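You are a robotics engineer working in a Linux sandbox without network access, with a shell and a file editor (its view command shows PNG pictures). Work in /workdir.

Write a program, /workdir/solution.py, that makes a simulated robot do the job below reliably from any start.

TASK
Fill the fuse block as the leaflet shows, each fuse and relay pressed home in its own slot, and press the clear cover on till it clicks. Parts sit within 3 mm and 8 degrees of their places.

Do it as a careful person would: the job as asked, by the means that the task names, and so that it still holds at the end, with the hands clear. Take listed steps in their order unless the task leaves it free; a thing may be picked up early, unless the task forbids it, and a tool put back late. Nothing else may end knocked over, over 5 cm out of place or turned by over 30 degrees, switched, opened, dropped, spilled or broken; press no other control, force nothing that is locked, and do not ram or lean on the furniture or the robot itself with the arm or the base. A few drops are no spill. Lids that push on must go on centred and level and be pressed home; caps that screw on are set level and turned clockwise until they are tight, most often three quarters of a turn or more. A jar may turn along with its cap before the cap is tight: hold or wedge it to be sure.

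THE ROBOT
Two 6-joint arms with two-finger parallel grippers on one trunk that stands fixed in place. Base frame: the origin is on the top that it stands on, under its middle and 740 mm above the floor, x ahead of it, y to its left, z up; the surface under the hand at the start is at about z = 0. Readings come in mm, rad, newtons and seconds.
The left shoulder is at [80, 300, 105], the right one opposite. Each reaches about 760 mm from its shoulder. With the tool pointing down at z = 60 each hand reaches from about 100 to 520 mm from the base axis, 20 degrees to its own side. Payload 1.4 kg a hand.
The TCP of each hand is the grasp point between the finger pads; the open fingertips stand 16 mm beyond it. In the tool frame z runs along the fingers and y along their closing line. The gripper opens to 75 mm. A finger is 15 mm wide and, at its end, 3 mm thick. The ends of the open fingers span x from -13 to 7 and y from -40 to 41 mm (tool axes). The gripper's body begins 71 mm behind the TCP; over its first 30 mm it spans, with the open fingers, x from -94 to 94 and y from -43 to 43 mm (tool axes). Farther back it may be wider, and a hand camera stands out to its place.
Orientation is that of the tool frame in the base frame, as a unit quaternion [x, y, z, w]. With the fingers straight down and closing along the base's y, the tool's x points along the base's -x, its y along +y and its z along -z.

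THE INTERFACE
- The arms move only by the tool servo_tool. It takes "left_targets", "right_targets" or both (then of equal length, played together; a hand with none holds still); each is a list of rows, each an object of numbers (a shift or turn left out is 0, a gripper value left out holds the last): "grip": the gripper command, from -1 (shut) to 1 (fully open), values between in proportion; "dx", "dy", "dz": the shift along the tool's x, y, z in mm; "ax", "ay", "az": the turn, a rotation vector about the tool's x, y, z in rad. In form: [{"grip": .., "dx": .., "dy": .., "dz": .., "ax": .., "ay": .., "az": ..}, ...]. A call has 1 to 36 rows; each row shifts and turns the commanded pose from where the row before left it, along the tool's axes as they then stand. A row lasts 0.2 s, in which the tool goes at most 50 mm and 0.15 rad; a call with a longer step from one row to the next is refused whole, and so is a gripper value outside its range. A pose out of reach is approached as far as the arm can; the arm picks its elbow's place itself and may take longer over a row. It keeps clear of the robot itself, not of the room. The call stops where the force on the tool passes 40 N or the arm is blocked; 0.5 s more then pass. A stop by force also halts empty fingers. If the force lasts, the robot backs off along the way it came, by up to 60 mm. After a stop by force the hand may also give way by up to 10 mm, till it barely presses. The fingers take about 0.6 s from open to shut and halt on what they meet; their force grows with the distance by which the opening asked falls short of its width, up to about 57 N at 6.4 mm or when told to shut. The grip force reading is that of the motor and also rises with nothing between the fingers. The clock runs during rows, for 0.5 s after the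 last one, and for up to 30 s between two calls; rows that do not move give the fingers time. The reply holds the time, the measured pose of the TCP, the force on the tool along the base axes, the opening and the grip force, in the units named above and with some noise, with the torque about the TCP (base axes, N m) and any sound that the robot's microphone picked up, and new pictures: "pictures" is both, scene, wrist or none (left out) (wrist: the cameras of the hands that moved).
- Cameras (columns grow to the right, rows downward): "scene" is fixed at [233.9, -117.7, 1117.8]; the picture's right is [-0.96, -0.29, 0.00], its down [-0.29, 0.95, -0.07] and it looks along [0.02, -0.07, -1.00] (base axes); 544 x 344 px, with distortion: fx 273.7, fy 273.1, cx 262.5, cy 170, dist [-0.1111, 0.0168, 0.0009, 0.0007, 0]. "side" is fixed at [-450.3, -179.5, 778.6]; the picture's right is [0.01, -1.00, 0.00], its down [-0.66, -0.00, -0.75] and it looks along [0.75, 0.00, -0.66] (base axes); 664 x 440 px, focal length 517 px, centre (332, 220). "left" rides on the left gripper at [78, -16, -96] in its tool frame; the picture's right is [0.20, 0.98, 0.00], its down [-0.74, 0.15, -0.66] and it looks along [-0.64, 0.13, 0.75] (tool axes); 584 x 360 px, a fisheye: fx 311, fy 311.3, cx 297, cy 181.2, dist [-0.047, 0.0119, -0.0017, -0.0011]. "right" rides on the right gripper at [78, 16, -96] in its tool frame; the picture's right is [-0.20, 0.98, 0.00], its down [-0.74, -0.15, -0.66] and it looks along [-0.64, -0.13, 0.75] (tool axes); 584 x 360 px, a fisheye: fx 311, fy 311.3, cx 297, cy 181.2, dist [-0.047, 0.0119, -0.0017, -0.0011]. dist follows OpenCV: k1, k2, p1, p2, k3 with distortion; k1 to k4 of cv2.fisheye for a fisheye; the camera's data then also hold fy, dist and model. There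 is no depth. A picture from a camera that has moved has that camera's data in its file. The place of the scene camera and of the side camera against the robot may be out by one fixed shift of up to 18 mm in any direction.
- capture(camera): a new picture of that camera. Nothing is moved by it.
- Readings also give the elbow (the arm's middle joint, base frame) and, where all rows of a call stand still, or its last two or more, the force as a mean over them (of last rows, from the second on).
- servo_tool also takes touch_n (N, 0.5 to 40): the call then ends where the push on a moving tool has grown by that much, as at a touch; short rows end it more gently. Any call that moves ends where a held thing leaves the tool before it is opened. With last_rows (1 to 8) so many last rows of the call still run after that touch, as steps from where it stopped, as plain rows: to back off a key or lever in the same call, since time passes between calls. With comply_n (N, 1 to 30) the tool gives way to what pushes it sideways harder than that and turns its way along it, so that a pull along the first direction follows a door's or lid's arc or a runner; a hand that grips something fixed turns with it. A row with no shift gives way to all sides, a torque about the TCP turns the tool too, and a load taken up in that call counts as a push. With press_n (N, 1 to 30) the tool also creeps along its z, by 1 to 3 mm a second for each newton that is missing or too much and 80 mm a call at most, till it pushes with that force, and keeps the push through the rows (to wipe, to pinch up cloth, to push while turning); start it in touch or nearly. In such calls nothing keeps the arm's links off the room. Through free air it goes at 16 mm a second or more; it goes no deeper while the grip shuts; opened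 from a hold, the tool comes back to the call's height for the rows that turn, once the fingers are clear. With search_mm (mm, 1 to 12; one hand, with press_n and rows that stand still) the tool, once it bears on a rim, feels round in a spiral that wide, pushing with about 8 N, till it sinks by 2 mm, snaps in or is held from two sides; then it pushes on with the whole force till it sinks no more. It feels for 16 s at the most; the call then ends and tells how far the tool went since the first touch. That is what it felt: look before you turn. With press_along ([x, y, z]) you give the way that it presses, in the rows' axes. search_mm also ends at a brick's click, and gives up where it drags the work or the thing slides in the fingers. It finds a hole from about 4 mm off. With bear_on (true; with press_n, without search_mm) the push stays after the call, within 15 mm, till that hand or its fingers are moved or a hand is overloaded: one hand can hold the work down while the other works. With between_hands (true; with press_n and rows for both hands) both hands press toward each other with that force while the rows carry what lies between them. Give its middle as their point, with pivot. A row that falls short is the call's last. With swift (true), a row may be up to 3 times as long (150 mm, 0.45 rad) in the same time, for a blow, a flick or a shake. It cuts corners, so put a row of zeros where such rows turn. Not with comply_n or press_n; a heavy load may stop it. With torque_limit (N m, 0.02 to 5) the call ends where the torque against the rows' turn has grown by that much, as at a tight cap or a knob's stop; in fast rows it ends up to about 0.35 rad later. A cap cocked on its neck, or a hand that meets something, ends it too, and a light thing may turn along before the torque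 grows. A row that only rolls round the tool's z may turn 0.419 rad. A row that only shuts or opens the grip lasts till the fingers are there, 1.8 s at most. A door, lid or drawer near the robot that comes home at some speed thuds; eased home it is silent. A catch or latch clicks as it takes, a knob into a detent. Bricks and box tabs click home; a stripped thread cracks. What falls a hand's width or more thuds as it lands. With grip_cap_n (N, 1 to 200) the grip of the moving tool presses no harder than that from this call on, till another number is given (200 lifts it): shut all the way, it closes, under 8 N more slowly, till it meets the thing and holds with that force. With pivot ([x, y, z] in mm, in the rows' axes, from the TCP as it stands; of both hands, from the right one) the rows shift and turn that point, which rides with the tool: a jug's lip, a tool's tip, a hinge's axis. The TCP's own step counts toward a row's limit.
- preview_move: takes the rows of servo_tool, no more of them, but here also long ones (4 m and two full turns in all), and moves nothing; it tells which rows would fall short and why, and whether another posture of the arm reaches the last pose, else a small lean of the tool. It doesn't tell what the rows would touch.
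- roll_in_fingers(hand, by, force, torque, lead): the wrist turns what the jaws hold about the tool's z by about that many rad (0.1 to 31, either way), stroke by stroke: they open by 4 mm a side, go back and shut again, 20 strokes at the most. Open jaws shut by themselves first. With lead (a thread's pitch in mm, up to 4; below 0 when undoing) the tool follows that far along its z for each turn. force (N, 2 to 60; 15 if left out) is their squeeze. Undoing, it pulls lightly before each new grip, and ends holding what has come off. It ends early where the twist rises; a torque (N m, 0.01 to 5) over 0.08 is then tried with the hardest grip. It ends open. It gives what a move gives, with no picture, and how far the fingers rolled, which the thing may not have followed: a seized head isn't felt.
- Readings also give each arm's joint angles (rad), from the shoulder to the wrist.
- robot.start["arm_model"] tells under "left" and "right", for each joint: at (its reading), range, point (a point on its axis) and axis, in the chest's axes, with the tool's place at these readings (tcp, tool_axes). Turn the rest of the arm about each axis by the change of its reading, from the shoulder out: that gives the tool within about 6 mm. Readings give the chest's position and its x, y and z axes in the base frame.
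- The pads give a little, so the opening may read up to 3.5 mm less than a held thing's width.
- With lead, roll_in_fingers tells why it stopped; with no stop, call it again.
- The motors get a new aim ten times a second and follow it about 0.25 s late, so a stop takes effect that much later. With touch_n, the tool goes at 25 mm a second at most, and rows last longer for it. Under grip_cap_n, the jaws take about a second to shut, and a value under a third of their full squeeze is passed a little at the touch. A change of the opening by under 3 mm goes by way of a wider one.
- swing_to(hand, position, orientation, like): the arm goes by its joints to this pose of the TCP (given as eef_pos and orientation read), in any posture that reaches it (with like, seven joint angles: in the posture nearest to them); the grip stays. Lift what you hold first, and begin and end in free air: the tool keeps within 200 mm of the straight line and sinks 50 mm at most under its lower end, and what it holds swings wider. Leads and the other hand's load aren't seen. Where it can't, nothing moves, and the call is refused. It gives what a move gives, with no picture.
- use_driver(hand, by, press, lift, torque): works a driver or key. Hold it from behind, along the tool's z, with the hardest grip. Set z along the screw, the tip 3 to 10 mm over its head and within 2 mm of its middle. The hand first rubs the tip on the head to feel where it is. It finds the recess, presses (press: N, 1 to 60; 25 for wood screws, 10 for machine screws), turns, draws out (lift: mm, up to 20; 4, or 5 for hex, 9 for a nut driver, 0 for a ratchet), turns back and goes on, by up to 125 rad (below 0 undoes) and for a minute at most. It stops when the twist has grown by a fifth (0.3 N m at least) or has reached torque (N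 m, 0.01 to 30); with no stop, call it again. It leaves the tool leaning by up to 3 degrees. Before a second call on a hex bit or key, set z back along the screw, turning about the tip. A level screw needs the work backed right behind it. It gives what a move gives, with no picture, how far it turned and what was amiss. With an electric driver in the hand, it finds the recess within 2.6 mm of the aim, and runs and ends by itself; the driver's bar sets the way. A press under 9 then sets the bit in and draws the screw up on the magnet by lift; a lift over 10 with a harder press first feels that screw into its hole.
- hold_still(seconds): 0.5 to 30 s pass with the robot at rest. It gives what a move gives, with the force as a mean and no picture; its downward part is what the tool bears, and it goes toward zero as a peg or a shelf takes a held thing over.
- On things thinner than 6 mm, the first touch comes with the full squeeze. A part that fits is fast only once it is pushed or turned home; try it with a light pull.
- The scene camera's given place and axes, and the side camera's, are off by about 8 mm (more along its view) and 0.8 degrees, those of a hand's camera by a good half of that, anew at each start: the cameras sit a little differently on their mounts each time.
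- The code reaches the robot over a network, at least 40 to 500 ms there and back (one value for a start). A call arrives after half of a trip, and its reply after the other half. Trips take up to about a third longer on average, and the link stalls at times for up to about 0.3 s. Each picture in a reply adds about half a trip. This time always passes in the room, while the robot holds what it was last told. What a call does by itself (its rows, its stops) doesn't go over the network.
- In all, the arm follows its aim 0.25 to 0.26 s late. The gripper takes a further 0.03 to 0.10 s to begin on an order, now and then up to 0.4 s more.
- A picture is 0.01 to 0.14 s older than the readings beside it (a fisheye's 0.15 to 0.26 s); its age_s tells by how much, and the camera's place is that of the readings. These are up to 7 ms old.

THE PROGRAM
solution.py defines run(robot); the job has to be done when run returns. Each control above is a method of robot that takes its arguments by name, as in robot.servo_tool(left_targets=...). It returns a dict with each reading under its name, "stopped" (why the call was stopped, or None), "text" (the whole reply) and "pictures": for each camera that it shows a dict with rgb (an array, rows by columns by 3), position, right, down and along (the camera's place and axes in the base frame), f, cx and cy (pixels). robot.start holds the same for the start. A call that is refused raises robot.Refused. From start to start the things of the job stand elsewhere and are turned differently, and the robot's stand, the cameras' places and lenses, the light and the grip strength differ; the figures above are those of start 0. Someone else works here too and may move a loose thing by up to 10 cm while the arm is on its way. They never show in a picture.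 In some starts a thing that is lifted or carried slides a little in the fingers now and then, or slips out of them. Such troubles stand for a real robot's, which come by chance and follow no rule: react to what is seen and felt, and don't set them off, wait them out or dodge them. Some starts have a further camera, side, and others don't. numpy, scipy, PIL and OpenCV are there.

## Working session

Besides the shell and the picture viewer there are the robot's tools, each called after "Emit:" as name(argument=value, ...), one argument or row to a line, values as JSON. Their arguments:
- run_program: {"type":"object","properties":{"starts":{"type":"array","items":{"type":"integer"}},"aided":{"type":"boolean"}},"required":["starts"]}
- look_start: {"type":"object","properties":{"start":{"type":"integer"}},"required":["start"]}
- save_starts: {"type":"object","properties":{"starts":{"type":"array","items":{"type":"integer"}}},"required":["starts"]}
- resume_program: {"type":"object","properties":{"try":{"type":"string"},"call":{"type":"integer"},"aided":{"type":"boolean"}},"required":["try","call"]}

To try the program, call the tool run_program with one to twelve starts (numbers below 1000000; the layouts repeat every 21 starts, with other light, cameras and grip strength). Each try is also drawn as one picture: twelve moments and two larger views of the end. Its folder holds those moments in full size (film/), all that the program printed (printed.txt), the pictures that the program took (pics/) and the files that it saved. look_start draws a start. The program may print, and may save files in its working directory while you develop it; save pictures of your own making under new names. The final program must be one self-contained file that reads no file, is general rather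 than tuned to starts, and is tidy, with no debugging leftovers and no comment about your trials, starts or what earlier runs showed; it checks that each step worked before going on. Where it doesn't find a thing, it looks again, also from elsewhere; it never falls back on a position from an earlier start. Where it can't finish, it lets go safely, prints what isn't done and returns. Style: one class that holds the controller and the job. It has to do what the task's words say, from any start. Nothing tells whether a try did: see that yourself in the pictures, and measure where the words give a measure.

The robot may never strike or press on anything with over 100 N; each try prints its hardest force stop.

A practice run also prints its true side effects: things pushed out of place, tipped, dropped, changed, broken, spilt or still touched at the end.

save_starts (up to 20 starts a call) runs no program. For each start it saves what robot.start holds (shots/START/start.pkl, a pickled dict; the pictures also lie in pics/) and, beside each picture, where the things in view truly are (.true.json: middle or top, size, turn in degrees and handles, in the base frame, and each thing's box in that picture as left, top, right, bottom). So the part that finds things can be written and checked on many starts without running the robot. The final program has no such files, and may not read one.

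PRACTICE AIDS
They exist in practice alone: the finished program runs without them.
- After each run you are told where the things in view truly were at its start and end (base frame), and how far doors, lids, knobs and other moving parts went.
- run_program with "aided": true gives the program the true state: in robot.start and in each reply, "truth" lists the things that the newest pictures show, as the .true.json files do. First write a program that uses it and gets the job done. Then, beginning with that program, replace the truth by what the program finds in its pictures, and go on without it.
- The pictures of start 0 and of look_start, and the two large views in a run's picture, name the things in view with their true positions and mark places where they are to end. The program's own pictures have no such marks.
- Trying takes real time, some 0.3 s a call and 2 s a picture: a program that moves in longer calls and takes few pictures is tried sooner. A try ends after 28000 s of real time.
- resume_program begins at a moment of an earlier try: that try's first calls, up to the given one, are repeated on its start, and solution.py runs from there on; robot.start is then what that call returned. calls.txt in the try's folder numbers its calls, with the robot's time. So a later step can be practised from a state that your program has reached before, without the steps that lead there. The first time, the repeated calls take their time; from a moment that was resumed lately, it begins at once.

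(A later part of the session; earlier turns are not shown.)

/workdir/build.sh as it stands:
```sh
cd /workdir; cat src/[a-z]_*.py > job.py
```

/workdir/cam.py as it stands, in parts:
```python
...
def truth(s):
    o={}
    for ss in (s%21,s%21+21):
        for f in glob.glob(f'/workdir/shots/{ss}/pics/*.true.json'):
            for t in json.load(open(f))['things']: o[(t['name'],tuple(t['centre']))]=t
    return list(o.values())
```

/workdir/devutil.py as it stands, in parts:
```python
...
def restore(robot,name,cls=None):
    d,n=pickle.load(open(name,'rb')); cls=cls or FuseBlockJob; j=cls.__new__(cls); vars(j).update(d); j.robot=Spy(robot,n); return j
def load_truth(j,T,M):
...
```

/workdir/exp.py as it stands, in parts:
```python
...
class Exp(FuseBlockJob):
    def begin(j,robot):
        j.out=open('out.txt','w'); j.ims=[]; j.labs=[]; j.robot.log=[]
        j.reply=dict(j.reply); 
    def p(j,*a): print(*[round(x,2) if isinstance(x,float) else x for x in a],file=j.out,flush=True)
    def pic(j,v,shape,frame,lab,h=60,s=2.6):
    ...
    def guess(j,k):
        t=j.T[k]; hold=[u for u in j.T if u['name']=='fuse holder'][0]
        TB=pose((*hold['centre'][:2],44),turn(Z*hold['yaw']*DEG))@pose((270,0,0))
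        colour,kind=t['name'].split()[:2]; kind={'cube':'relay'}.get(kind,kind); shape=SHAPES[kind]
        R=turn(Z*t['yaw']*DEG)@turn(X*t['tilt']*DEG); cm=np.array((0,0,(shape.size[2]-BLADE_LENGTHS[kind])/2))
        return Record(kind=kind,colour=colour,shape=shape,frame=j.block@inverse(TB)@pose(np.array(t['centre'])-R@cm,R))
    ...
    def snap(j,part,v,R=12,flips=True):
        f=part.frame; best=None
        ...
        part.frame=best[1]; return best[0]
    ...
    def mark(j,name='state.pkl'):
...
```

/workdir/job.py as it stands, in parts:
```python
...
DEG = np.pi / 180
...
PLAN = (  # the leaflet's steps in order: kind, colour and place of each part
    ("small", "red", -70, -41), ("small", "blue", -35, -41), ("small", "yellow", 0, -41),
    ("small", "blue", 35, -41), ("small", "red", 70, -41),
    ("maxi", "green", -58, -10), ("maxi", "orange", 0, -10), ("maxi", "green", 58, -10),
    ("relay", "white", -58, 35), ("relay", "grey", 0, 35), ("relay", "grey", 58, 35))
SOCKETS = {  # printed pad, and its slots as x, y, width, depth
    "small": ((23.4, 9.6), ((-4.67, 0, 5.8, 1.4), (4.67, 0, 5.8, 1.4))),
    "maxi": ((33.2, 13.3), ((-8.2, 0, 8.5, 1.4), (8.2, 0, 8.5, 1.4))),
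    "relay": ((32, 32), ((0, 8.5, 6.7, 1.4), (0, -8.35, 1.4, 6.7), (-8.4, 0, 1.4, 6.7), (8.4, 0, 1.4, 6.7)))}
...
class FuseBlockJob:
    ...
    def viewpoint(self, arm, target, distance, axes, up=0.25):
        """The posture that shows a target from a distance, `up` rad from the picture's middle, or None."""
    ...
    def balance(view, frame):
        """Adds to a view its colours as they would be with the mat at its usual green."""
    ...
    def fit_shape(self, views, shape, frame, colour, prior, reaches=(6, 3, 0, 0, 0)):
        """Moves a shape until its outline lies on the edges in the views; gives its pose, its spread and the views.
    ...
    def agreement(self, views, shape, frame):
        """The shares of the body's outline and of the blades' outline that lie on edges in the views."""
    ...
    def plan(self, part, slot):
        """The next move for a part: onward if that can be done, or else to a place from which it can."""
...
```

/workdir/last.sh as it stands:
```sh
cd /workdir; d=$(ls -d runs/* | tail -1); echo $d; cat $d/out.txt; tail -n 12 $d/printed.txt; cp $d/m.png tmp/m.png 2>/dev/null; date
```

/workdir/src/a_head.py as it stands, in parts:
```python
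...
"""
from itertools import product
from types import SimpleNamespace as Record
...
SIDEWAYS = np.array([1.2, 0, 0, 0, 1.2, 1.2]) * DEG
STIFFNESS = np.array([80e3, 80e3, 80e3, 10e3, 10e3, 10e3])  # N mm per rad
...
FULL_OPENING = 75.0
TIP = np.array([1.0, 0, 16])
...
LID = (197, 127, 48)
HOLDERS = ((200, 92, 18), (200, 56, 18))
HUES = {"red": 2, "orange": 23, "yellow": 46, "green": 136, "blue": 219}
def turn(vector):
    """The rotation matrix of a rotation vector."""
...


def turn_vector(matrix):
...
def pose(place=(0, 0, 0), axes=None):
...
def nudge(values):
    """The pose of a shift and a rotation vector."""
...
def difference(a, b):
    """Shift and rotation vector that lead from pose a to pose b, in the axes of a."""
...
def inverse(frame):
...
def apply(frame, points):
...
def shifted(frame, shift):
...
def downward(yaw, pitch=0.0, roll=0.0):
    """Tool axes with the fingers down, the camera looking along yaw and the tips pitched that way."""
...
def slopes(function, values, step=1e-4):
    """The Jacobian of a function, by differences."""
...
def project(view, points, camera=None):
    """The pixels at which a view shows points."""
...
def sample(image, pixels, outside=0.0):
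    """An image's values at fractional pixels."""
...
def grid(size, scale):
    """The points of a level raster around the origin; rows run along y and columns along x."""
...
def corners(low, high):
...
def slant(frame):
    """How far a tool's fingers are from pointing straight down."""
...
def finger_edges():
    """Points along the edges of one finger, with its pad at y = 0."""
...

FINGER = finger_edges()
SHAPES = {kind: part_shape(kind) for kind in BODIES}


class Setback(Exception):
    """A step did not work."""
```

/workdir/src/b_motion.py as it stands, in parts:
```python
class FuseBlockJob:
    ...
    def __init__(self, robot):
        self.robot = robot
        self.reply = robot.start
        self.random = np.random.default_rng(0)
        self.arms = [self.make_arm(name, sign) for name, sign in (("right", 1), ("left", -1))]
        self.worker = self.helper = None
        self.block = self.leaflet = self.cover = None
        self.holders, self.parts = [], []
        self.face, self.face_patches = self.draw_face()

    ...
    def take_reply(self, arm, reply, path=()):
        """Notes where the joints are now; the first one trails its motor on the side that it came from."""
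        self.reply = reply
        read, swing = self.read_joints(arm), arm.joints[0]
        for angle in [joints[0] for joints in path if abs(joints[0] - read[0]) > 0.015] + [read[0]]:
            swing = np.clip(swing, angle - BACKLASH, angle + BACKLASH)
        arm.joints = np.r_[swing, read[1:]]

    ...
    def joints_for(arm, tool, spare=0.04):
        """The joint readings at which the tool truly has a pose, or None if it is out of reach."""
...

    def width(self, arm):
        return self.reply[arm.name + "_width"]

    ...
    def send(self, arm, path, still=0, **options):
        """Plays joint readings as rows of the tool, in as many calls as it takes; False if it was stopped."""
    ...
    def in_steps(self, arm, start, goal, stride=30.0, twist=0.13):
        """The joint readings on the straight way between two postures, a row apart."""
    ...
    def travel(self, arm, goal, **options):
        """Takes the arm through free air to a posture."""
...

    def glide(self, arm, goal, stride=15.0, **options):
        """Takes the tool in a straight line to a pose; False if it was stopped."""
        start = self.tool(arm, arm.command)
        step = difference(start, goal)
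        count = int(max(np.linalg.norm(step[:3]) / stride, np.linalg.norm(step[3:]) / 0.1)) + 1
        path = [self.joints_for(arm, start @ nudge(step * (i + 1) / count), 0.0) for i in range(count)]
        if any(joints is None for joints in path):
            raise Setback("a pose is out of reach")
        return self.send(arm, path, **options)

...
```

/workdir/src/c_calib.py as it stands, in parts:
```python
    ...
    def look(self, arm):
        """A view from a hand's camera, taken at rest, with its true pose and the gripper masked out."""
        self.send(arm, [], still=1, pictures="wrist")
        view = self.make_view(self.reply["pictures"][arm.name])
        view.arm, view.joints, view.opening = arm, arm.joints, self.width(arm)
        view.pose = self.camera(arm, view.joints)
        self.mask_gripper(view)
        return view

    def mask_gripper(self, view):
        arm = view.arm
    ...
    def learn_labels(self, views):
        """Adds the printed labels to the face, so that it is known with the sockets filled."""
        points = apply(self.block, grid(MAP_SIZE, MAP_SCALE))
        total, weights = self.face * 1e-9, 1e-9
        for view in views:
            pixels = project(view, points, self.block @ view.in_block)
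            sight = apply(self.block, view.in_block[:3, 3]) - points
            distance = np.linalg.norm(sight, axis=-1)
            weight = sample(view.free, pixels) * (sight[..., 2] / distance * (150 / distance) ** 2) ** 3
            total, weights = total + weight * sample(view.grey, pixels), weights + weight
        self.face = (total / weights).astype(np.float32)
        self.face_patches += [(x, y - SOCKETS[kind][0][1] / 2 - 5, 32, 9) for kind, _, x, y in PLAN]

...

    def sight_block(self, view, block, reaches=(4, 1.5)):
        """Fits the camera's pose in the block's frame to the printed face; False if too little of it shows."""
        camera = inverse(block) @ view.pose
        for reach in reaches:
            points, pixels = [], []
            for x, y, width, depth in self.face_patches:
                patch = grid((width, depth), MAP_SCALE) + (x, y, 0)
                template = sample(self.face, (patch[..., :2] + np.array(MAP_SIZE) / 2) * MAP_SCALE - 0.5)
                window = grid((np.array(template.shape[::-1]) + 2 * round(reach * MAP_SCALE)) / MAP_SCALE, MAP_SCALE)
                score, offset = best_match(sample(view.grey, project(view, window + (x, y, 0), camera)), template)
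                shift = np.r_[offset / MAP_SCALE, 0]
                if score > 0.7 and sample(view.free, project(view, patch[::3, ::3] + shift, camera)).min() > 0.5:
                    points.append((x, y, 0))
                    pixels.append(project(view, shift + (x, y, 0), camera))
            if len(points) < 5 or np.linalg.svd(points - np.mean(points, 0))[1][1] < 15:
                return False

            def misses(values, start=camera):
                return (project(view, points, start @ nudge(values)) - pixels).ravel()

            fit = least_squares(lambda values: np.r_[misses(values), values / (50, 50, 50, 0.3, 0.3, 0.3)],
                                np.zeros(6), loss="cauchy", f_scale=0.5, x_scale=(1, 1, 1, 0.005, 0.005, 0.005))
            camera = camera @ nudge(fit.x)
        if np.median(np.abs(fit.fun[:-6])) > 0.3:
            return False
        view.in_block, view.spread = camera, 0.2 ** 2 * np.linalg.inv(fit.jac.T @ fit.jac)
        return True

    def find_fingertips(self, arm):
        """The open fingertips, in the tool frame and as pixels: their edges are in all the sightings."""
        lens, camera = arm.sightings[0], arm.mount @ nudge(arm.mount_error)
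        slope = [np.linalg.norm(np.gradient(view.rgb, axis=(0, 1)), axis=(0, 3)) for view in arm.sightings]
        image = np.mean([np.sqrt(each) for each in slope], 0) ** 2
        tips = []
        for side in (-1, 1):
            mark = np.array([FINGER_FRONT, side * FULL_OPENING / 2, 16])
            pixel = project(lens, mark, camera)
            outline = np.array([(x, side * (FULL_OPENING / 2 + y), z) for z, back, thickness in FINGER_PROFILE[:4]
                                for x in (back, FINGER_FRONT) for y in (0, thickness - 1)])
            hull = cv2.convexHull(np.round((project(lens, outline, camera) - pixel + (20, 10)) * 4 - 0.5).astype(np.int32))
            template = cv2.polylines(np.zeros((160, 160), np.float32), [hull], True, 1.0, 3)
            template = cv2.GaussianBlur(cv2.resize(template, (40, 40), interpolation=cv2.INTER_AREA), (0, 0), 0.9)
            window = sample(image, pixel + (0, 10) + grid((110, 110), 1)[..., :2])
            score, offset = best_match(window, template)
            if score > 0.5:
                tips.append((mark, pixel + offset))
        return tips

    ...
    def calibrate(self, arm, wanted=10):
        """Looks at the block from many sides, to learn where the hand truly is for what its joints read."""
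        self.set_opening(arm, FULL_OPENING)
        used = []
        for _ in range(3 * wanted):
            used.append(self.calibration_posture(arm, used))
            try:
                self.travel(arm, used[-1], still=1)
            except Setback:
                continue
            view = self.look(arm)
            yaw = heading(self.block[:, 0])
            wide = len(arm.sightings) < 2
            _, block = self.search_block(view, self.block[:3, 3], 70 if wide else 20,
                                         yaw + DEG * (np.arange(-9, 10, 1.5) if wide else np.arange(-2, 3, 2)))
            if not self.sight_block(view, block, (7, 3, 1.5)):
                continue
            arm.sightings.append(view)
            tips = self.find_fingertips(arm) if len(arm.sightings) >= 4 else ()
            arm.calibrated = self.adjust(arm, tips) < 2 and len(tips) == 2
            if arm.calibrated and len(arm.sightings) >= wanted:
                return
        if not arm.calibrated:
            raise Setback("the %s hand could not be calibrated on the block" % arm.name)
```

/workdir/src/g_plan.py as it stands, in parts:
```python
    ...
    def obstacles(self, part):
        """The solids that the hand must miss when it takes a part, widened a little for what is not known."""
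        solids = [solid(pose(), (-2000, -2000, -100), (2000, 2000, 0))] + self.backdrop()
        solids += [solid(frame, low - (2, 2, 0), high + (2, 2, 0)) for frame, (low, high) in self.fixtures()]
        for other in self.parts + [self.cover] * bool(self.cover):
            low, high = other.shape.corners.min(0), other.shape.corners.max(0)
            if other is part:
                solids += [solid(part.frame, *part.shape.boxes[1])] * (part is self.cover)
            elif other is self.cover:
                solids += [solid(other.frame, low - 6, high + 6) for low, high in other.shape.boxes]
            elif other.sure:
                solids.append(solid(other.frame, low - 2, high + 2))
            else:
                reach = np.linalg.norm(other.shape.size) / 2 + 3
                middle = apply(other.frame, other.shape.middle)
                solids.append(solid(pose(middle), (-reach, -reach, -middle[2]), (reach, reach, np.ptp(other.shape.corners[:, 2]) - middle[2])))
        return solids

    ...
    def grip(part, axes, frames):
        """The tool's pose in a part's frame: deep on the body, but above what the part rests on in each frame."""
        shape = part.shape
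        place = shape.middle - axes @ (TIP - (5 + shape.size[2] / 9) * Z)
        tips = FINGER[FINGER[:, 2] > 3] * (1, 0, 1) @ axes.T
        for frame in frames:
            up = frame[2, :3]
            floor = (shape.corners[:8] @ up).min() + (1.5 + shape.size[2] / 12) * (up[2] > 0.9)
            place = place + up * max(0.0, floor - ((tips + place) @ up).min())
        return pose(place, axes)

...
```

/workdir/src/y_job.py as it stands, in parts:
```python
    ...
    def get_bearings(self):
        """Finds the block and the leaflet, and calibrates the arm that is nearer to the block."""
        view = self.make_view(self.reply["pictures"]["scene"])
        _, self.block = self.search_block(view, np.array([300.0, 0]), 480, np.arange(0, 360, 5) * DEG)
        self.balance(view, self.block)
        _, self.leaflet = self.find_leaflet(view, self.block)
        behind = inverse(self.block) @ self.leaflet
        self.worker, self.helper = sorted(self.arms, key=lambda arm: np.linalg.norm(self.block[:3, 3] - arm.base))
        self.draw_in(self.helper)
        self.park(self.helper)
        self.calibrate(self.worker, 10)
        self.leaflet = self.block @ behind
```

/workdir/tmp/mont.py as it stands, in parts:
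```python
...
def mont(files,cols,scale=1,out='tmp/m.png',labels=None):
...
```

```bash
cd /workdir
cat > src/h_hand.py <<'EOF'
    # ---- Taking a part and putting it down ----

    @staticmethod
    def lowest(frame, points):
        return apply(frame, points)[:, 2].min()

    def hover(self, part, move):
        """The tool's pose above a part, from which the hand's camera sees it between the fingers."""
        tool = part.frame @ move.grip
        top = apply(part.frame, part.shape.corners)[:, 2].max()
        return shifted(tool, np.clip(top + 20 - self.lowest(tool, FINGER), 35, 45) * Z)

    def take(self, part, move):
        """Lowers the open hand around a part, onto its support if the part is thin, and lifts it."""
        arm, shape, tool = move.arm, part.shape, part.frame @ move.grip
        tips, floor = FINGER * (1, 0, 1), self.lowest(part.frame, shape.corners)
        touches = self.lowest(tool, tips) < floor + 1.5
        rise = apply(part.frame, shape.corners)[:, 2].max() + 3 - self.lowest(tool, tips)
        self.settle(arm, shifted(tool, rise * Z), 1.0 if part.kind == "small" else 1.5)
        self.move_by(arm, -(rise + 4 * touches) * Z, still=1)
        tool = self.tool(arm)
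        if touches:
            tool = shifted(tool, (floor - self.lowest(tool, tips)) * Z)
        self.set_opening(arm, 0)
        found = inverse(tool) @ part.frame
        axes = turn(np.cross(found[:3, :3] @ move.axes[:, 1], Y)) @ found[:3, :3]
        part.hold = pose(apply(found, shape.middle) * (1, 0, 1) - axes @ shape.middle, axes)
        part.felt = part.frame[2, :3] * touches
        part.width, part.carried, part.views = move.width, True, []
        arm.load = apply(part.hold, shape.corners)
        self.check_hold(arm, part)
        self.move_by(arm, 45 * Z, 10)
        self.check_hold(arm, part)

    def check_hold(self, arm, part):
        if not -4 < self.width(arm) - part.width < 1.5:
            raise Setback("it is not between the fingers")

    def let_go(self, part, move):
        """Opens the hand and takes it up from a part."""
        arm = move.arm
        self.set_opening(arm, move.release)
        part.carried, arm.load = False, np.zeros((0, 3))
        self.move_by(arm, 45 * Z, 10)

    def put_down(self, part, move):
        arm, frame = move.arm, move.target.frame
        tool = frame @ inverse(part.hold)
        self.travel(arm, self.posture(arm, shifted(tool, 40 * Z)))
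        self.check_hold(arm, part)
        self.glide(arm, shifted(tool, 6 * Z), lag=True)
        self.move_by(arm, -9 * Z, 2.5, still=1)
        self.check_hold(arm, part)
        middle = apply(self.tool(arm) @ part.hold, part.shape.middle)
        part.frame = shifted(frame, (middle - apply(frame, part.shape.middle)) * (1, 1, 0))
        self.let_go(part, move)

    # ---- Pressing a part home ----

    def fit_held(self, part, view, ground=None):
        """Corrects how a part sits in the fingers from a view; ground is the block's pose if the part stands on it."""
        shape, hold, tool = part.shape, part.hold, self.tool(view.arm, view.joints)
        foot = shape.corners[:, 2].min() * Z

        def height(frame):
            return apply(inverse(ground) @ frame, foot)[2] + 0.2

        def prior(frame):
            now = inverse(tool) @ frame
            slide = apply(now, shape.middle) - apply(hold, shape.middle)
            misses = [slide / (2, 0.5, 2), [slide @ hold[:3, :3] @ part.felt / 0.2],
                      turn_vector(now[:3, :3] @ hold[:3, :3].T) / (0.012, 0.025, 0.012)]
            return np.concatenate(misses + [[height(frame) / 0.1 if ground is not None else 0]])

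        frame, _, _ = self.fit_shape([view], shape, tool @ hold, part.colour, prior,
                                     (5, 3, 0, 0, 0) if part.colour in HUES else (0,) * 5)
        part.hold = inverse(tool) @ frame

    def push(self, arm, start, point, forces):
        """Leans on a point with a series of forces, by aiming the soft joints beyond a posture; False if stopped."""
        local = apply(inverse(self.tool(arm)), point)
        lever = slopes(lambda joints: apply(self.tool(arm, joints), local), arm.joints)
        path = []
        for force in forces:
            path += self.in_steps(arm, (path or [arm.command])[-1], start + force @ lever / STIFFNESS, 12)
        return self.send(arm, path, still=2)

    def line_up(self, part, move, slot):
        """Stands the part on its slot, lightly; gives the block's pose as seen there and what the part is off by."""
        arm, block, foot = move.arm, self.block, part.shape.corners[:, 2].min() * Z

        def tool(height):
            return shifted(block @ slot, height * Z - foot) @ inverse(part.hold)

        self.travel(arm, self.posture(arm, tool(30)), still=1)
        self.check_hold(arm, part)
        view = self.look(arm)
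        block = self.seen_block(view, block)
        self.fit_held(part, view)
        for _ in range(5):
            self.settle(arm, tool(3), 0.8)
            self.move_by(arm, -7.5 * Z, 1.5, still=1)
            self.check_hold(arm, part)
            view = self.look(arm)
            block = self.seen_block(view, block)
            self.fit_held(part, view, block)
            yield block, apply(inverse(block @ slot) @ self.tool(arm) @ part.hold, foot) * (1, 1, 0) @ slot[:3, :3].T
            self.move_by(arm, 12 * Z)

    def insert(self, part, move):
        arm, slot = move.arm, inverse(self.block) @ move.target.frame
        foot = part.shape.corners[:, 2].min() * Z
        for block, off in self.line_up(part, move, slot):
            self.note(part, off)
            if abs(off[0]) > 2.5 or abs(off[1]) > 2.5:
                continue
            rest, point = arm.command, apply(self.tool(arm) @ part.hold, foot)
            start = self.posture(arm, shifted(self.tool(arm, rest), -block[:3, :3] @ off))
            along, across, _ = block[:3, :3].T
            self.heard.clear()
            self.push(arm, start, point, [1.5 * side * way - 2 * Z for way in (across, along) for side in (1, -1)] + [-2 * Z])
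            for force in PRESSES:
                self.push(arm, start, point, np.linspace(0.5, 1, 4)[:, None] * -force * Z)
                self.note(part, force)
                if "snap" in self.heard:
                    self.push(arm, self.posture(arm, shifted(self.tool(arm, start), foot / 2)), point, [0 * Z])
                    part.frame, part.home = move.target.frame, True
                    return self.let_go(part, move)
            self.push(arm, rest, point, [0 * Z])
        raise Setback("it does not go into its slot")

EOF
python3 - <<'EOF'
s=open('/workdir/src/b_motion.py').read()
s=s.replace('''        self.reply = reply
        read, swing''','''        self.reply = reply
        self.heard += re.findall(r"\\w+", " ".join(re.findall(r"heard:(.*)", reply["text"])))
        read, swing''')
s=s.replace("self.holders, self.parts = [], []","self.holders, self.parts, self.heard = [], [], []")
s=s.replace('''    def width(self, arm):''','''    def posture(self, arm, tool):
        joints = self.joints_for(arm, tool, 0.0)
        if joints is None:
            raise Setback("a pose is out of reach")
        return joints

    def width(self, arm):''')
i=s.index("    def glide(self")
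s=s[:i]+'''    def glide(self, arm, goal, stride=15.0, lag=False, **options):
        """Takes the tool in a straight line to a pose, aiming off by its lag if asked; False if it was stopped."""
        start = self.tool(arm, arm.command)
        step = difference(start, self.tool(arm, self.posture(arm, goal) + arm.lag) if lag else goal)
        count = int(max(np.linalg.norm(step[:3]) / stride, np.linalg.norm(step[3:]) / 0.1)) + 1
        return self.send(arm, [self.posture(arm, start @ nudge(step * (i + 1) / count)) for i in range(count)], **options)

    def move_by(self, arm, shift, stride=4.0, **options):
        """Shifts the commanded pose in a straight line; False if the arm was stopped."""
        return self.glide(arm, shifted(self.tool(arm, arm.command), shift), stride, **options)

    def set_opening(self, arm, opening, **options):
        arm.opening = float(np.clip(opening, 0, FULL_OPENING))
        self.send(arm, [], still=2, **options)

    def settle(self, arm, goal, tolerance, tries=3):
        """Brings the tool to a pose by the same short way down, again and again, aiming off by what it missed."""
        target, above = self.posture(arm, goal), self.posture(arm, shifted(goal, 10 * Z)) + SIDEWAYS
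        for attempt in range(tries):
            path = self.in_steps(arm, arm.command, above + arm.lag, 15) + list(np.linspace(above, target, 4) + arm.lag)
            if not self.send(arm, path, still=1):
                raise Setback("the arm was stopped on its way")
            miss = apply(self.tool(arm), TIP) - apply(goal, TIP)
            if np.linalg.norm(miss * (1, 1, 0.5)) < tolerance * (1 + 0.3 * attempt):
                return
            arm.lag = np.clip(arm.lag + (0.8 if attempt == 0 else 0.5) * (target - arm.joints), -0.04, 0.04)

'''
open('/workdir/src/b_motion.py','w').write(s)
s=open('/workdir/src/a_head.py').read()
s=s.replace("from itertools import product","import re\nfrom itertools import product")
s=s.replace("HOLDERS = (","PRESSES = (12, 20, 28, 34)\nHOLDERS = (")
open('/workdir/src/a_head.py','w').write(s)
s=open('/workdir/src/c_calib.py').read()
s=s.replace('''        self.mask_gripper(view)
        return view
''','''        self.mask_gripper(view)
        self.balance(view, self.block)
        return view
''')
s=s.replace('''    def find_fingertips(self''','''    def seen_block(self, view, block):
        """The block's pose as a view shows it, which takes up what the calibration missed; else the pose given."""
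        return view.pose @ inverse(view.in_block) if self.sight_block(view, block) else block

    def find_fingertips(self''')
open('/workdir/src/c_calib.py','w').write(s)
s=open('/workdir/src/g_plan.py').read()
s=s.replace("for other in self.parts + [self.cover] * bool(self.cover):","for other in self.parts + [self.cover] * bool(self.cover):")
open('/workdir/src/g_plan.py','w').write(s)
EOF
sh build.sh; python3 - <<'EOF'
import sys; sys.path[:0]=['/workdir']
from exp import *
d,n=pickle.load(open('runs/015_start10/s0.pkl','rb')); j=Exp.__new__(Exp); vars(j).update(d); print(j.reply.keys())
f0=j.face.copy(); j.learn_labels(j.worker.sightings)
cv2.imwrite('tmp/m.png',np.vstack([f0[::-1],j.face[::-1]]).astype(np.uint8))
EOF
```

```text
dict_keys(['stopped', 'text', 't', 'left_eef_pos', 'left_orientation', 'left_ft_force', 'left_mean force', 'left_torque', 'left_width', 'left_gripper_force', 'left_joint angles', 'left_elbow', 'right_eef_pos', 'right_orientation', 'right_ft_force', 'right_mean force', 'right_torque', 'right_width', 'right_gripper_force', 'right_joint angles', 'right_elbow', "right joints allow a turn about the tool's z of", 'chest position', 'chest axes', 'truth'])
```

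View /workdir/tmp/m.png

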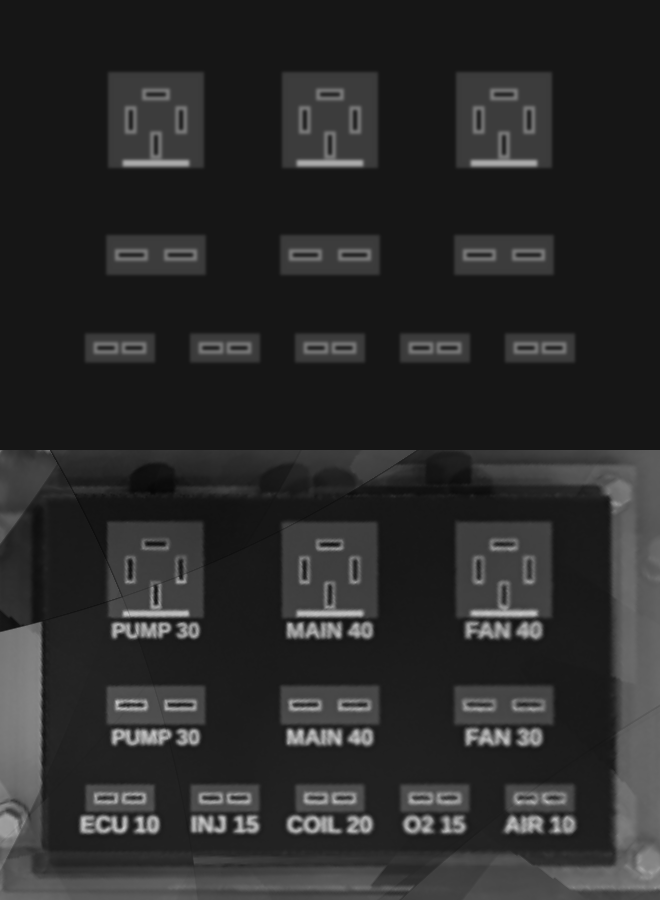

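```bash
cd /workdir && python3 - <<'EOF'
s=open('/workdir/src/c_calib.py').read()
s=s.replace("weight = sample(view.free, pixels) * (sight","weight = (sample(view.free, pixels) > 0.999) * (sight")
s=s.replace("self.face_patches += [(x, y - SOCKETS[kind][0][1] / 2 - 5, 32, 9) for kind, _, x, y in PLAN]",
"self.face_patches += [(x + dx, y - SOCKETS[kind][0][1] / 2 - 4.7, 15, 9)\n                              for kind, _, x, y in PLAN for dx in (-7.5, 7.5)]")
s=s.replace('''    def sight_block(self, view, block, reaches=(4, 1.5)):
        """Fits the camera's pose in the block's frame to the printed face; False if too little of it shows."""
        camera = inverse(block) @ view.pose
''','''    def sight_block(self, view, block, reaches, doubt):
        """Fits the camera's pose in the block's frame to the printed face; False if too little of it shows.

        doubt tells by how many mm the camera may be from where it is thought to be.
        """
        camera = thought = inverse(block) @ view.pose
''')
s=s.replace('''            if len(points) < 5 or np.linalg.svd(points - np.mean(points, 0))[1][1] < 15:
                return False

            def misses(values, start=camera):
                return (project(view, points, start @ nudge(values)) - pixels).ravel()

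            fit = least_squares(lambda values: np.r_[misses(values), values / (50, 50, 50, 0.3, 0.3, 0.3)],
                                np.zeros(6), loss="cauchy", f_scale=0.5, x_scale=(1, 1, 1, 0.005, 0.005, 0.005))
            camera = camera @ nudge(fit.x)
''','''            if len(points) < 4 or np.linalg.svd(points - np.mean(points, 0))[1][1] < min(doubt - 5, 15):
                return False

            def misses(values):
                return np.r_[(project(view, points, thought @ nudge(values)) - pixels).ravel(), 0.2 * values / usual]

            fit = least_squares(misses, difference(thought, camera), loss="cauchy", f_scale=0.5, x_scale=usual)
            camera = thought @ nudge(fit.x)
''')
s=s.replace('''        camera = thought = inverse(block) @ view.pose
''','''        camera = thought = inverse(block) @ view.pose
        usual = doubt * np.repeat((1, 0.005), 3)
''')
s=s.replace("if self.sight_block(view, block) else block","if self.sight_block(view, block, (5, 1.5), 1.5) else block")
s=s.replace("if not self.sight_block(view, block, (7, 3, 1.5)):","if not self.sight_block(view, block, (7, 3, 1.5), 30):")
s=s.replace('''        if np.median(np.abs(fit.fun[:-6])) > 0.3:
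            return False
''','''        if np.median(np.abs(fit.fun[:-6])) > 0.3:
            return False
        view.patches = len(points)
''')
open('/workdir/src/c_calib.py','w').write(s)
s=open('/workdir/src/y_job.py').read()
s=s.replace("        self.leaflet = self.block @ behind\n","        self.leaflet = self.block @ behind\n        self.learn_labels(self.worker.sightings)\n")
open('/workdir/src/y_job.py','w').write(s)
EOF
sh build.sh; cat > e2.py <<'EOF'
from exp import *
def setup(robot,name,first=False):
    j=restore(robot,name,E2); j.begin(robot)
    if first:
        j.heard=[]; j.learn_labels(j.worker.sightings); h=[u for u in j.T if u['name']=='fuse holder'][0]
        TB=pose((*h['centre'][:2],44),turn(Z*h['yaw']*DEG))@pose((270,4,0)); load_truth(j,j.T,j.block@inverse(TB))
    return j
class E2(Exp):
    def note(j,part,what):
        a=j.worker; j.p('   note',round(j.reply['t']),what,'F',np.array(j.reply[a.name+'_mean force']),'z %.1f'%((j.tool(a)@part.hold)[2,3]-44),j.heard,j.reply['stopped'])
    def fit_held(j,part,view,ground=None):
        h0=part.hold; super().fit_held(part,view,ground); S=part.shape; f=j.tool(view.arm,view.joints)@part.hold
        j.p('   held',ground is not None,getattr(view,'patches',0),'moved',apply(part.hold,S.middle)-apply(h0,S.middle),turn_vector(part.hold[:3,:3]@h0[:3,:3].T)/DEG,np.array(j.agreement([view],S,f)),'w',j.width(view.arm))
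        j.pic(view,S,f,'held',*({'cover':(180,0.867)}.get(part.kind,(78,2))))
    def do(j,part,slot):
        for k in range(4):
            m=j.plan(part,slot); a=m.arm
            j.p(part.kind,'t',round(j.reply['t']),'axis',np.abs(m.axes[:,1]).argmax(),'slant',round(slant(part.frame@m.grip)/DEG),round(slant(m.target.frame@m.grip)/DEG),m.opening,m.release,m.target.home,j.posture(a,part.frame@m.grip)/DEG,j.posture(a,m.target.frame@m.grip)/DEG)
            j.set_opening(a,m.opening); j.travel(a,j.posture(a,j.hover(part,m)),still=1); v=j.look(a); f0=part.frame
            if part.kind in('small','maxi'): j.snap(part,v,8,flips=k==0 and abs(part.frame[2,2])<.5 and False)
            else: part.frame,_,_=j.fit_shape([v],part.shape,f0,part.colour,lambda h: np.r_[(h[2,:3]-f0[2,:3])/0.01,(h[2,3]-f0[2,3])/0.5],(8,5,3,0,0,0))
            j.p('  seen',difference(f0,part.frame)*(1,1,1,57,57,57)); j.pic(v,part.shape,part.frame,'hover',*({'cover':(180,0.867)}.get(part.kind,(78,2))))
            j.take(part,m); j.p('  taken',j.width(a),apply(part.hold,part.shape.middle),part.felt)
            if m.target.home: return j.insert(part,m)
            j.put_down(part,m)
def slot(k): return pose((*PLAN[k][2:],0))
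EOF
cat > solution.py <<'EOF'
import sys; sys.path.insert(0,'/workdir')
from e2 import *
def run(robot):
    j=setup(robot,'/workdir/runs/015_start10/s0.pkl',True); P=j.parts
    print([(p.kind,p.colour) for p in P],file=j.out)
    j.do(P[2],slot(2)); j.mark('s1.pkl')
    j.do(P[6],slot(6)); j.mark('s2.pkl')
EOF
python3 - <<'EOF'
import sys; sys.path[:0]=['/workdir']
from cam import truth
print([(t['name'],t['yaw'],t['tilt']) for t in truth(10)])
EOF
```

```text
[('red small fuse', -43.0, 0), ('blue small fuse', -67.0, 0), ('yellow small fuse', -125.0, 0), ('blue small fuse', -39.0, 0), ('red small fuse', 143.0, 0), ('green maxi fuse', -149.0, 90), ('orange maxi fuse', -163.0, 90), ('green maxi fuse', 40.0, 90), ('white cube relay', 118.0, 0), ('grey cube relay', -126.0, 0), ('grey cube relay', -123.0, 0), ('clear fuse cover', 131.0, 0), ('relay holder', -45.0, 0), ('leaflet', -45.0, 0), ('fuse holder', -45.0, 0)]
```

Emit:
resume_program(
  try="015_start10",
  call=26,
)

```text
start 10: the program crashed; ended at 214 s after 65 calls; force stops 0; side effects: fb maxi is still touched; picture: runs/019_start10/film.png
truly, at the start (base frame, mm): red small fuse middle [175.0, 104.0, 10.0], turned -43.0 degrees; blue small fuse middle [375.0, -5.0, 10.0], turned -67.0 degrees; yellow small fuse middle [156.0, -106.0, 10.0], turned -125.0 degrees; blue small fuse middle [93.0, -99.0, 10.0], turned -39.0 degrees; red small fuse middle [283.0, 1.0, 10.0], turned 143.0 degrees; green maxi fuse middle [387.0, -65.0, 5.0], turned -149.0 degrees; orange maxi fuse middle [264.0, -371.0, 5.0], turned -163.0 degrees; green maxi fuse middle [111.0, -51.0, 5.0], turned 40.0 degrees; white cube relay middle [281.0, -301.0, 19.0], turned 118.0 degrees; grey cube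 relay middle [574.0, -218.0, 19.0], turned -126.0 degrees; grey cube relay middle [417.0, -430.0, 19.0], turned -123.0 degrees; clear fuse cover middle [645.0, -380.0, 33.0], turned 131.0 degrees; relay holder middle [534.0, -442.0, 9.0], turned -45.0 degrees; leaflet middle [564.0, -21.0, 133.0], turned -45.0 degrees; fuse holder middle [180.0, -32.0, 9.0], turned -45.0 degrees
truly, at the end (base frame, mm): red small fuse middle [175.0, 104.0, 10.0], turned -43.0 degrees; blue small fuse middle [375.0, -5.0, 10.0], turned -67.0 degrees; yellow small fuse middle [346.0, -248.0, 47.0], turned 135.0 degrees; blue small fuse middle [93.0, -99.0, 10.0], turned -39.0 degrees; red small fuse middle [283.0, 1.0, 10.0], turned 143.0 degrees; green maxi fuse middle [387.0, -65.0, 5.0], turned -149.0 degrees; orange maxi fuse middle [357.0, -237.0, 61.0], turned 134.0 degrees; green maxi fuse middle [111.0, -51.0, 5.0], turned 40.0 degrees; white cube relay middle [281.0, -301.0, 19.0], turned 118.0 degrees; grey cube relay middle [574.0, -218.0, 19.0], turned -126.0 degrees; grey cube relay middle [417.0, -430.0, 19.0], turned -123.0 degrees; clear fuse cover middle [645.0, -380.0, 33.0], turned 131.0 degrees; relay holder middle [534.0, -442.0, 9.0], turned -45.0 degrees; fuse holder middle [180.0, -32.0, 9.0], turned -45.0 degrees; leaflet middle [564.0, -21.0, 133.0], turned -45.0 degrees
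Traceback (most recent call last):
  File "solution.py", line 7, in run
    j.do(P[6],slot(6)); j.mark('s2.pkl')
    ~~~~^^^^^^^^^^^^^^
  File "/workdir/e2.py", line 24, in do
    if m.target.home: return j.insert(part,m)
                             ~~~~~~~~^^^^^^^^
  File "/workdir/job.py", line 1242, in insert
    self.note(part, force)
    ~~~~~~~~~^^^^^^^^^^^^^
  File "/workdir/e2.py", line 10, in note
    a=j.worker; j.p('   note',round(j.reply['t']),what,'F',np.array(j.reply[a.name+'_mean force']),'z %.1f'%((j.tool(a)@part.hold)[2,3]-44),j.heard,j.reply['stopped'])
                                                                    ~~~~~~~^^^^^^^^^^^^^^^^^^^^^^
KeyError: 'right_mean force'
```

```bash
sh /workdir/last.sh
```

```text
runs/019_start10
[('small', 'red'), ('small', 'blue'), ('small', 'yellow'), ('small', 'blue'), ('small', 'red'), ('maxi', 'green'), ('maxi', 'orange'), ('maxi', 'green'), ('relay', 'white'), ('relay', 'grey'), ('relay', 'grey')]
small t 69 axis 0 slant 0 0 33.1 33.1 True [ 72.19  -2.78 131.12  54.42   0.77 -74.37] [ 15.04  16.67 100.25  66.     1.19 -31.51]
  seen [ 1.74 -2.3  -0.46 -0.16 -0.07  0.03]
  taken 17.8 [ 0.92  0.   13.22] [ 0. -0.  0.]
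   held False 26 moved [-0.91 -0.22 -0.07] [ 0.08 -0.8   0.02] [0.9 0.6] w 17.8
   held True 21 moved [ 0.56 -0.11 -0.88] [ 0.03 -0.97  0.03] [0.84 0.32] w 17.8
   note 99 [0.12 0.81 0.  ] F [0.29 0.09 1.89] z 6.1 [] None
   note 103 12 F [-0.25  0.   10.85] z 1.5 [] None
   note 105 20 F [-0.38  0.24 17.33] z -2.0 ['snap'] None
MARK s1.pkl 46
maxi t 112 axis 0 slant 0 0 43.2 43.2 False [-24.03   1.4  129.59  52.03   1.57  47.42] [14.65 21.72 93.97 67.21  1.2  71.09]
  seen [ 0.93 -0.86 -2.29  0.07 -0.51  0.13]
  taken 27.9 [ 0.47  0.   11.53] [ 0.  1. -0.]
maxi t 137 axis 0 slant 45 45 43.2 43.2 True [ 46.95  30.66 100.8   65.74  44.23 -71.03] [  2.45  -9.63 135.86  20.18 -27.42 -34.56]
  seen [ 1.11 -0.93 -0.13  0.31 -0.6   0.15]
  taken 28.0 [-12.99   0.    23.43] [ 0.    1.   -0.01]
   held False 23 moved [ 1.21 -0.3   1.2 ] [0.04 0.19 0.  ] [0.35 0.23] w 28.0
   held True 25 moved [-2.02  0.03 -2.05] [ 0.12  0.9  -0.1 ] [0.12 0.24] w 28.0
   note 168 [ 1.48 -0.24  0.  ] F [ 0.48 -0.08  1.14] z 12.7 ['snap'] None
   note 173 12 F [-0.07  0.45 10.86] z 9.7 [] None
   note 175 20 F [ 2.35  0.35 18.29] z 3.7 [] None
   note 179 28 F [ 0.09  0.58 24.29] z 3.0 [] None
   note 183 34 F [ 4.51  1.51 30.88] z 2.1 [] None
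   held True 25 moved [ 0.09 -0.01  0.08] [ 0.09  0.69 -0.1 ] [0.17 0.18] w 28.0
   note 193 [2.65 1.85 0.  ] F [0.17 0.74 2.08] z 12.3 [] None
   held True 25 moved [0.07 0.06 0.06] [ 0.    0.47 -0.01] [0.13 0.22] w 28.0
   note 200 [2.41 1.44 0.  ] F [-0.03 -0.43  2.4 ] z 12.6 [] None
   note 205 12 F [ 1.96 -0.15 14.15] z 9.9 [] None
   note 207 20 F [ 2.55  0.59 19.61] z 4.1 [] None
   note 211 28 F [ 0.73  0.19 26.26] z 3.2 [] None
    j.do(P[6],slot(6)); j.mark('s2.pkl')
    ~~~~^^^^^^^^^^^^^^
  File "/workdir/e2.py", line 24, in do
    if m.target.home: return j.insert(part,m)
                             ~~~~~~~~^^^^^^^^
  File "/workdir/job.py", line 1242, in insert
    self.note(part, force)
    ~~~~~~~~~^^^^^^^^^^^^^
  File "/workdir/e2.py", line 10, in note
    a=j.worker; j.p('   note',round(j.reply['t']),what,'F',np.array(j.reply[a.name+'_mean force']),'z %.1f'%((j.tool(a)@part.hold)[2,3]-44),j.heard,j.reply['stopped'])
                                                                    ~~~~~~~^^^^^^^^^^^^^^^^^^^^^^
KeyError: 'right_mean force'
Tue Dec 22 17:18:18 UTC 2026
```

View /workdir/tmp/m.png

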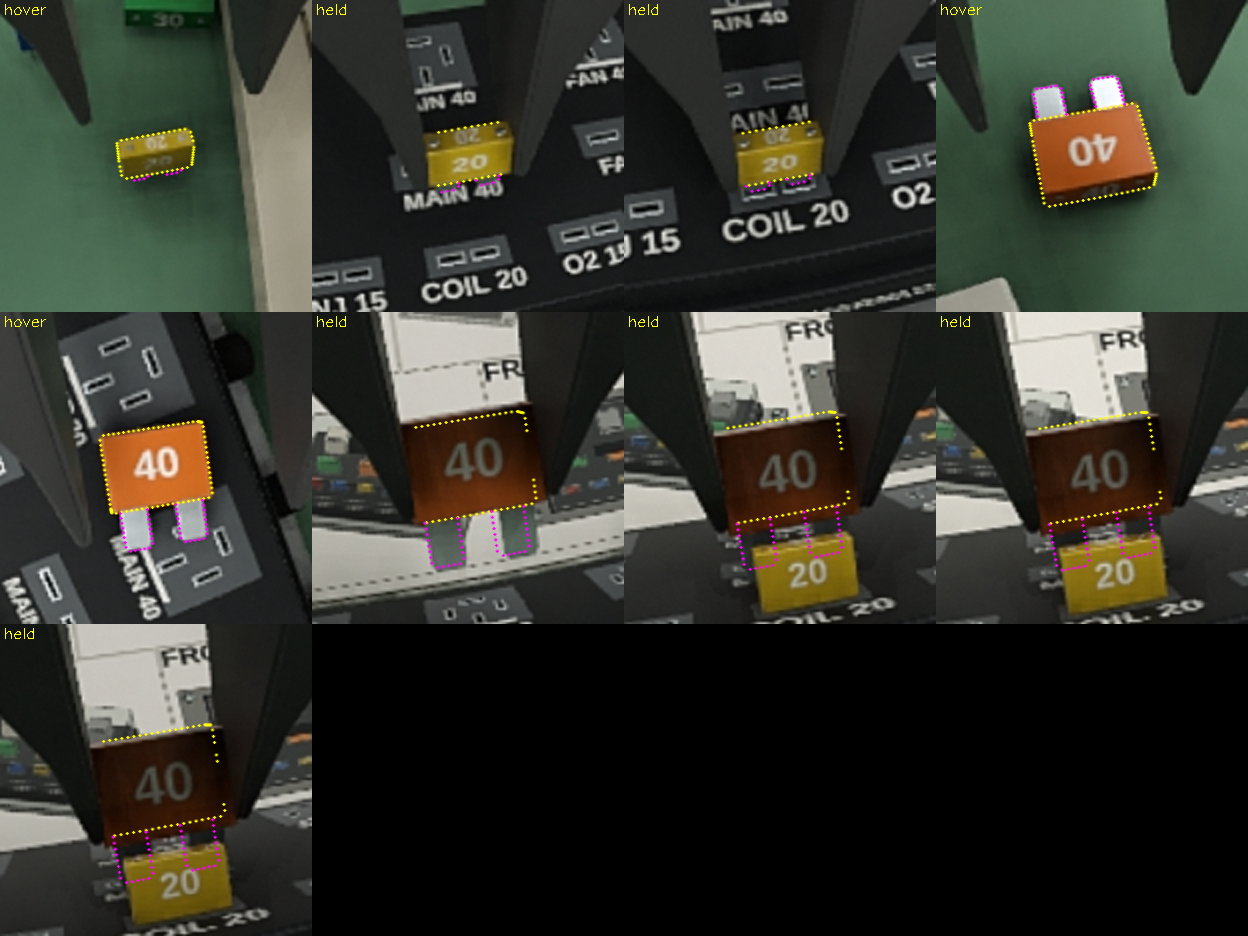

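```bash
cd /workdir && python3 - <<'EOF'
s=open('/workdir/src/a_head.py').read()
s=s.replace("FINGER = finger_edges()\n","FINGER = finger_edges()\nFINGER_END = FINGER[FINGER[:, 2] > 3] * (1, 0, 1)\n")
open('/workdir/src/a_head.py','w').write(s)
s=open('/workdir/src/g_plan.py').read()
s=s.replace("tips = FINGER[FINGER[:, 2] > 3] * (1, 0, 1) @ axes.T","tips = FINGER_END @ axes.T")
open('/workdir/src/g_plan.py','w').write(s)
s=open('/workdir/src/h_hand.py').read()
s=s.replace("self.lowest(tool, FINGER), 35","self.lowest(tool, FINGER_END), 35")
s=s.replace("tips, floor = FINGER * (1, 0, 1), self.lowest(part.frame, shape.corners)","floor = self.lowest(part.frame, shape.corners)").replace("self.lowest(tool, tips)","self.lowest(tool, FINGER_END)")
open('/workdir/src/h_hand.py','w').write(s)
s=open('/workdir/e2.py').read()
s=s.replace("j.reply[a.name+'_mean force']","j.reply.get(a.name+'_mean force',j.reply[a.name+'_ft_force'])")
open('/workdir/e2.py','w').write(s)
EOF
sh build.sh; cat > solution.py <<'EOF'
import sys; sys.path.insert(0,'/workdir')
from e2 import *
def run(robot):
    j=setup(robot,'/workdir/runs/019_start10/s1.pkl'); P=j.parts
    j.do(P[6],slot(6)); j.mark('s2.pkl')
    a=j.worker; p=P[8]
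    for yaw in (0,1.2):
        q=j.viewpoint(a,apply(p.frame,(0,0,27)),110,downward(yaw-0.6,-0.1),0.3)
        j.set_opening(a,75); j.travel(a,q,still=1); v=j.look(a); f0=p.frame
        p.frame,_,_=j.fit_shape([v],p.shape,f0,p.colour,lambda h: np.r_[(h[2,:3]-f0[2,:3])/0.01,(h[2,3]-f0[2,3])/1],(8,5,3,0,0,0)); j.pic(v,p.shape,p.frame,'relay',78,2)
        top=sample(v.rgb,project(v,apply(p.frame,grid((39,39),8)[::-1]+(0,0,27)))); j.ims.append(top.astype(np.uint8)[:,:,::-1]); j.labs.append('top'); mont(j.ims,4,1,'m.png',j.labs)
    j.mark('s3.pkl')
EOF
```

```text
(no output)
```

Emit:
resume_program(
  try="019_start10",
  call=46,
)

```text
start 10: the program crashed; ended at 238 s after 58 calls; force stops 0; side effects: fb maxi is still touched; picture: runs/020_start10/film.png
truly, at the start (base frame, mm): red small fuse middle [175.0, 104.0, 10.0], turned -43.0 degrees; blue small fuse middle [375.0, -5.0, 10.0], turned -67.0 degrees; yellow small fuse middle [156.0, -106.0, 10.0], turned -125.0 degrees; blue small fuse middle [93.0, -99.0, 10.0], turned -39.0 degrees; red small fuse middle [283.0, 1.0, 10.0], turned 143.0 degrees; green maxi fuse middle [387.0, -65.0, 5.0], turned -149.0 degrees; orange maxi fuse middle [264.0, -371.0, 5.0], turned -163.0 degrees; green maxi fuse middle [111.0, -51.0, 5.0], turned 40.0 degrees; white cube relay middle [281.0, -301.0, 19.0], turned 118.0 degrees; grey cube relay middle [574.0, -218.0, 19.0], turned -126.0 degrees; grey cube relay middle [417.0, -430.0, 19.0], turned -123.0 degrees; clear fuse cover middle [645.0, -380.0, 33.0], turned 131.0 degrees; relay holder middle [534.0, -442.0, 9.0], turned -45.0 degrees; leaflet middle [564.0, -21.0, 133.0], turned -45.0 degrees; fuse holder middle [180.0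, -32.0, 9.0], turned -45.0 degrees
truly, at the end (base frame, mm): red small fuse middle [175.0, 104.0, 10.0], turned -43.0 degrees; blue small fuse middle [375.0, -5.0, 10.0], turned -67.0 degrees; yellow small fuse middle [346.0, -248.0, 47.0], turned 135.0 degrees; blue small fuse middle [93.0, -99.0, 10.0], turned -39.0 degrees; red small fuse middle [283.0, 1.0, 10.0], turned 143.0 degrees; green maxi fuse middle [387.0, -65.0, 5.0], turned -149.0 degrees; orange maxi fuse middle [367.0, -225.0, 63.0], turned 135.0 degrees; green maxi fuse middle [111.0, -51.0, 5.0], turned 40.0 degrees; white cube relay middle [281.0, -301.0, 19.0], turned 118.0 degrees; grey cube relay middle [574.0, -218.0, 19.0], turned -126.0 degrees; grey cube relay middle [417.0, -430.0, 19.0], turned -123.0 degrees; clear fuse cover middle [645.0, -380.0, 33.0], turned 131.0 degrees; fuse holder middle [180.0, -32.0, 9.0], turned -45.0 degrees; relay holder middle [534.0, -442.0, 9.0], turned -45.0 degrees; leaflet middle [564.0, -21.0, 133.0], turned -45.0 degrees; pin holder middle [-336.0, 647.0, 10.0], turned -45.0 degrees
Traceback (most recent call last):
  File "solution.py", line 5, in run
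    j.do(P[6],slot(6)); j.mark('s2.pkl')
    ~~~~^^^^^^^^^^^^^^
  File "/workdir/e2.py", line 24, in do
    if m.target.home: return j.insert(part,m)
                             ~~~~~~~~^^^^^^^^
  File "/workdir/job.py", line 1249, in insert
    raise Setback("it does not go into its slot")
job.Setback: it does not go into its slot
```

```bash
sh /workdir/last.sh
```

```text
runs/020_start10
maxi t 111 axis 0 slant 0 0 43.2 43.2 False [-24.03   1.4  129.59  52.03   1.57  47.42] [14.65 21.72 93.97 67.21  1.2  71.09]
  seen [ 0.99 -0.81 -2.37  0.01 -0.56  0.04]
  taken 28.2 [ 0.7   0.   11.55] [ 0.  1. -0.]
maxi t 136 axis 0 slant 45 45 43.2 43.2 True [ 46.96  30.65 100.83  65.74  44.23 -71.01] [  2.45  -9.63 135.86  20.18 -27.42 -34.56]
  seen [ 1.17 -1.19  0.32  0.38 -0.7  -0.04]
  taken 28.0 [-0.97  0.   12.62] [-0.    1.   -0.01]
   held False 17 moved [-0.12  0.26 -0.14] [-0.09  0.39  0.06] [0.33 0.65] w 28.0
   held True 26 moved [-0.74 -0.15 -0.6 ] [-0.36  1.18  0.39] [0.42 0.62] w 28.0
   note 168 [1.64 3.27 0.  ] F [-0.64  0.2   2.55] z 12.5 ['snap'] None
   held True 26 moved [-0.07 -0.02  0.12] [-0.19  0.37  0.24] [0.36 0.42] w 28.0
   note 176 [3.06 3.17 0.  ] F [0.18 0.02 2.6 ] z 12.4 ['snap'] None
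   held True 26 moved [-0.08 -0.05  0.08] [-0.17  0.49  0.21] [0.45 0.4 ] w 28.0
   note 184 [2.32 1.35 0.  ] F [0.01 0.22 2.77] z 12.7 ['snap'] None
   note 189 12 F [ 1.44 -0.87 12.9 ] z 10.0 [] None
   note 192 20 F [ 1.45  0.18 17.68] z 4.2 [] None
   note 195 28 F [ 2.27  1.58 25.82] z 3.0 [] None
   note 199 34 F [ 3.42  0.18 32.99] z 2.4 [] None
   held True 26 moved [-0.02  0.01  0.13] [-0.17  1.43  0.17] [0.36 0.42] w 28.0
   note 210 [2.2  0.63 0.  ] F [-0.2   0.17  2.71] z 12.7 [] None
   note 214 12 F [-0.43 -0.52 12.37] z 9.8 [] None
   note 217 20 F [ 1.86  0.6  18.25] z 3.8 [] None
   note 220 28 F [-0.83 -0.17 27.32] z 2.7 [] None
   note 225 34 F [ 1.41  0.35 32.32] z 2.1 [] None
   held True 26 moved [-0.13 -0.05 -0.06] [-0.21  0.73  0.19] [0.47 0.39] w 28.0
   note 237 [1.98 2.82 0.  ] F [-0.82  0.35  2.8 ] z 12.6 [] None
  File "<frozen runpy>", line 88, in _run_code
  File "solution.py", line 5, in run
    j.do(P[6],slot(6)); j.mark('s2.pkl')
    ~~~~^^^^^^^^^^^^^^
  File "/workdir/e2.py", line 24, in do
    if m.target.home: return j.insert(part,m)
                             ~~~~~~~~^^^^^^^^
  File "/workdir/job.py", line 1249, in insert
    raise Setback("it does not go into its slot")
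job.Setback: it does not go into its slot
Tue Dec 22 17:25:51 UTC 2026
```

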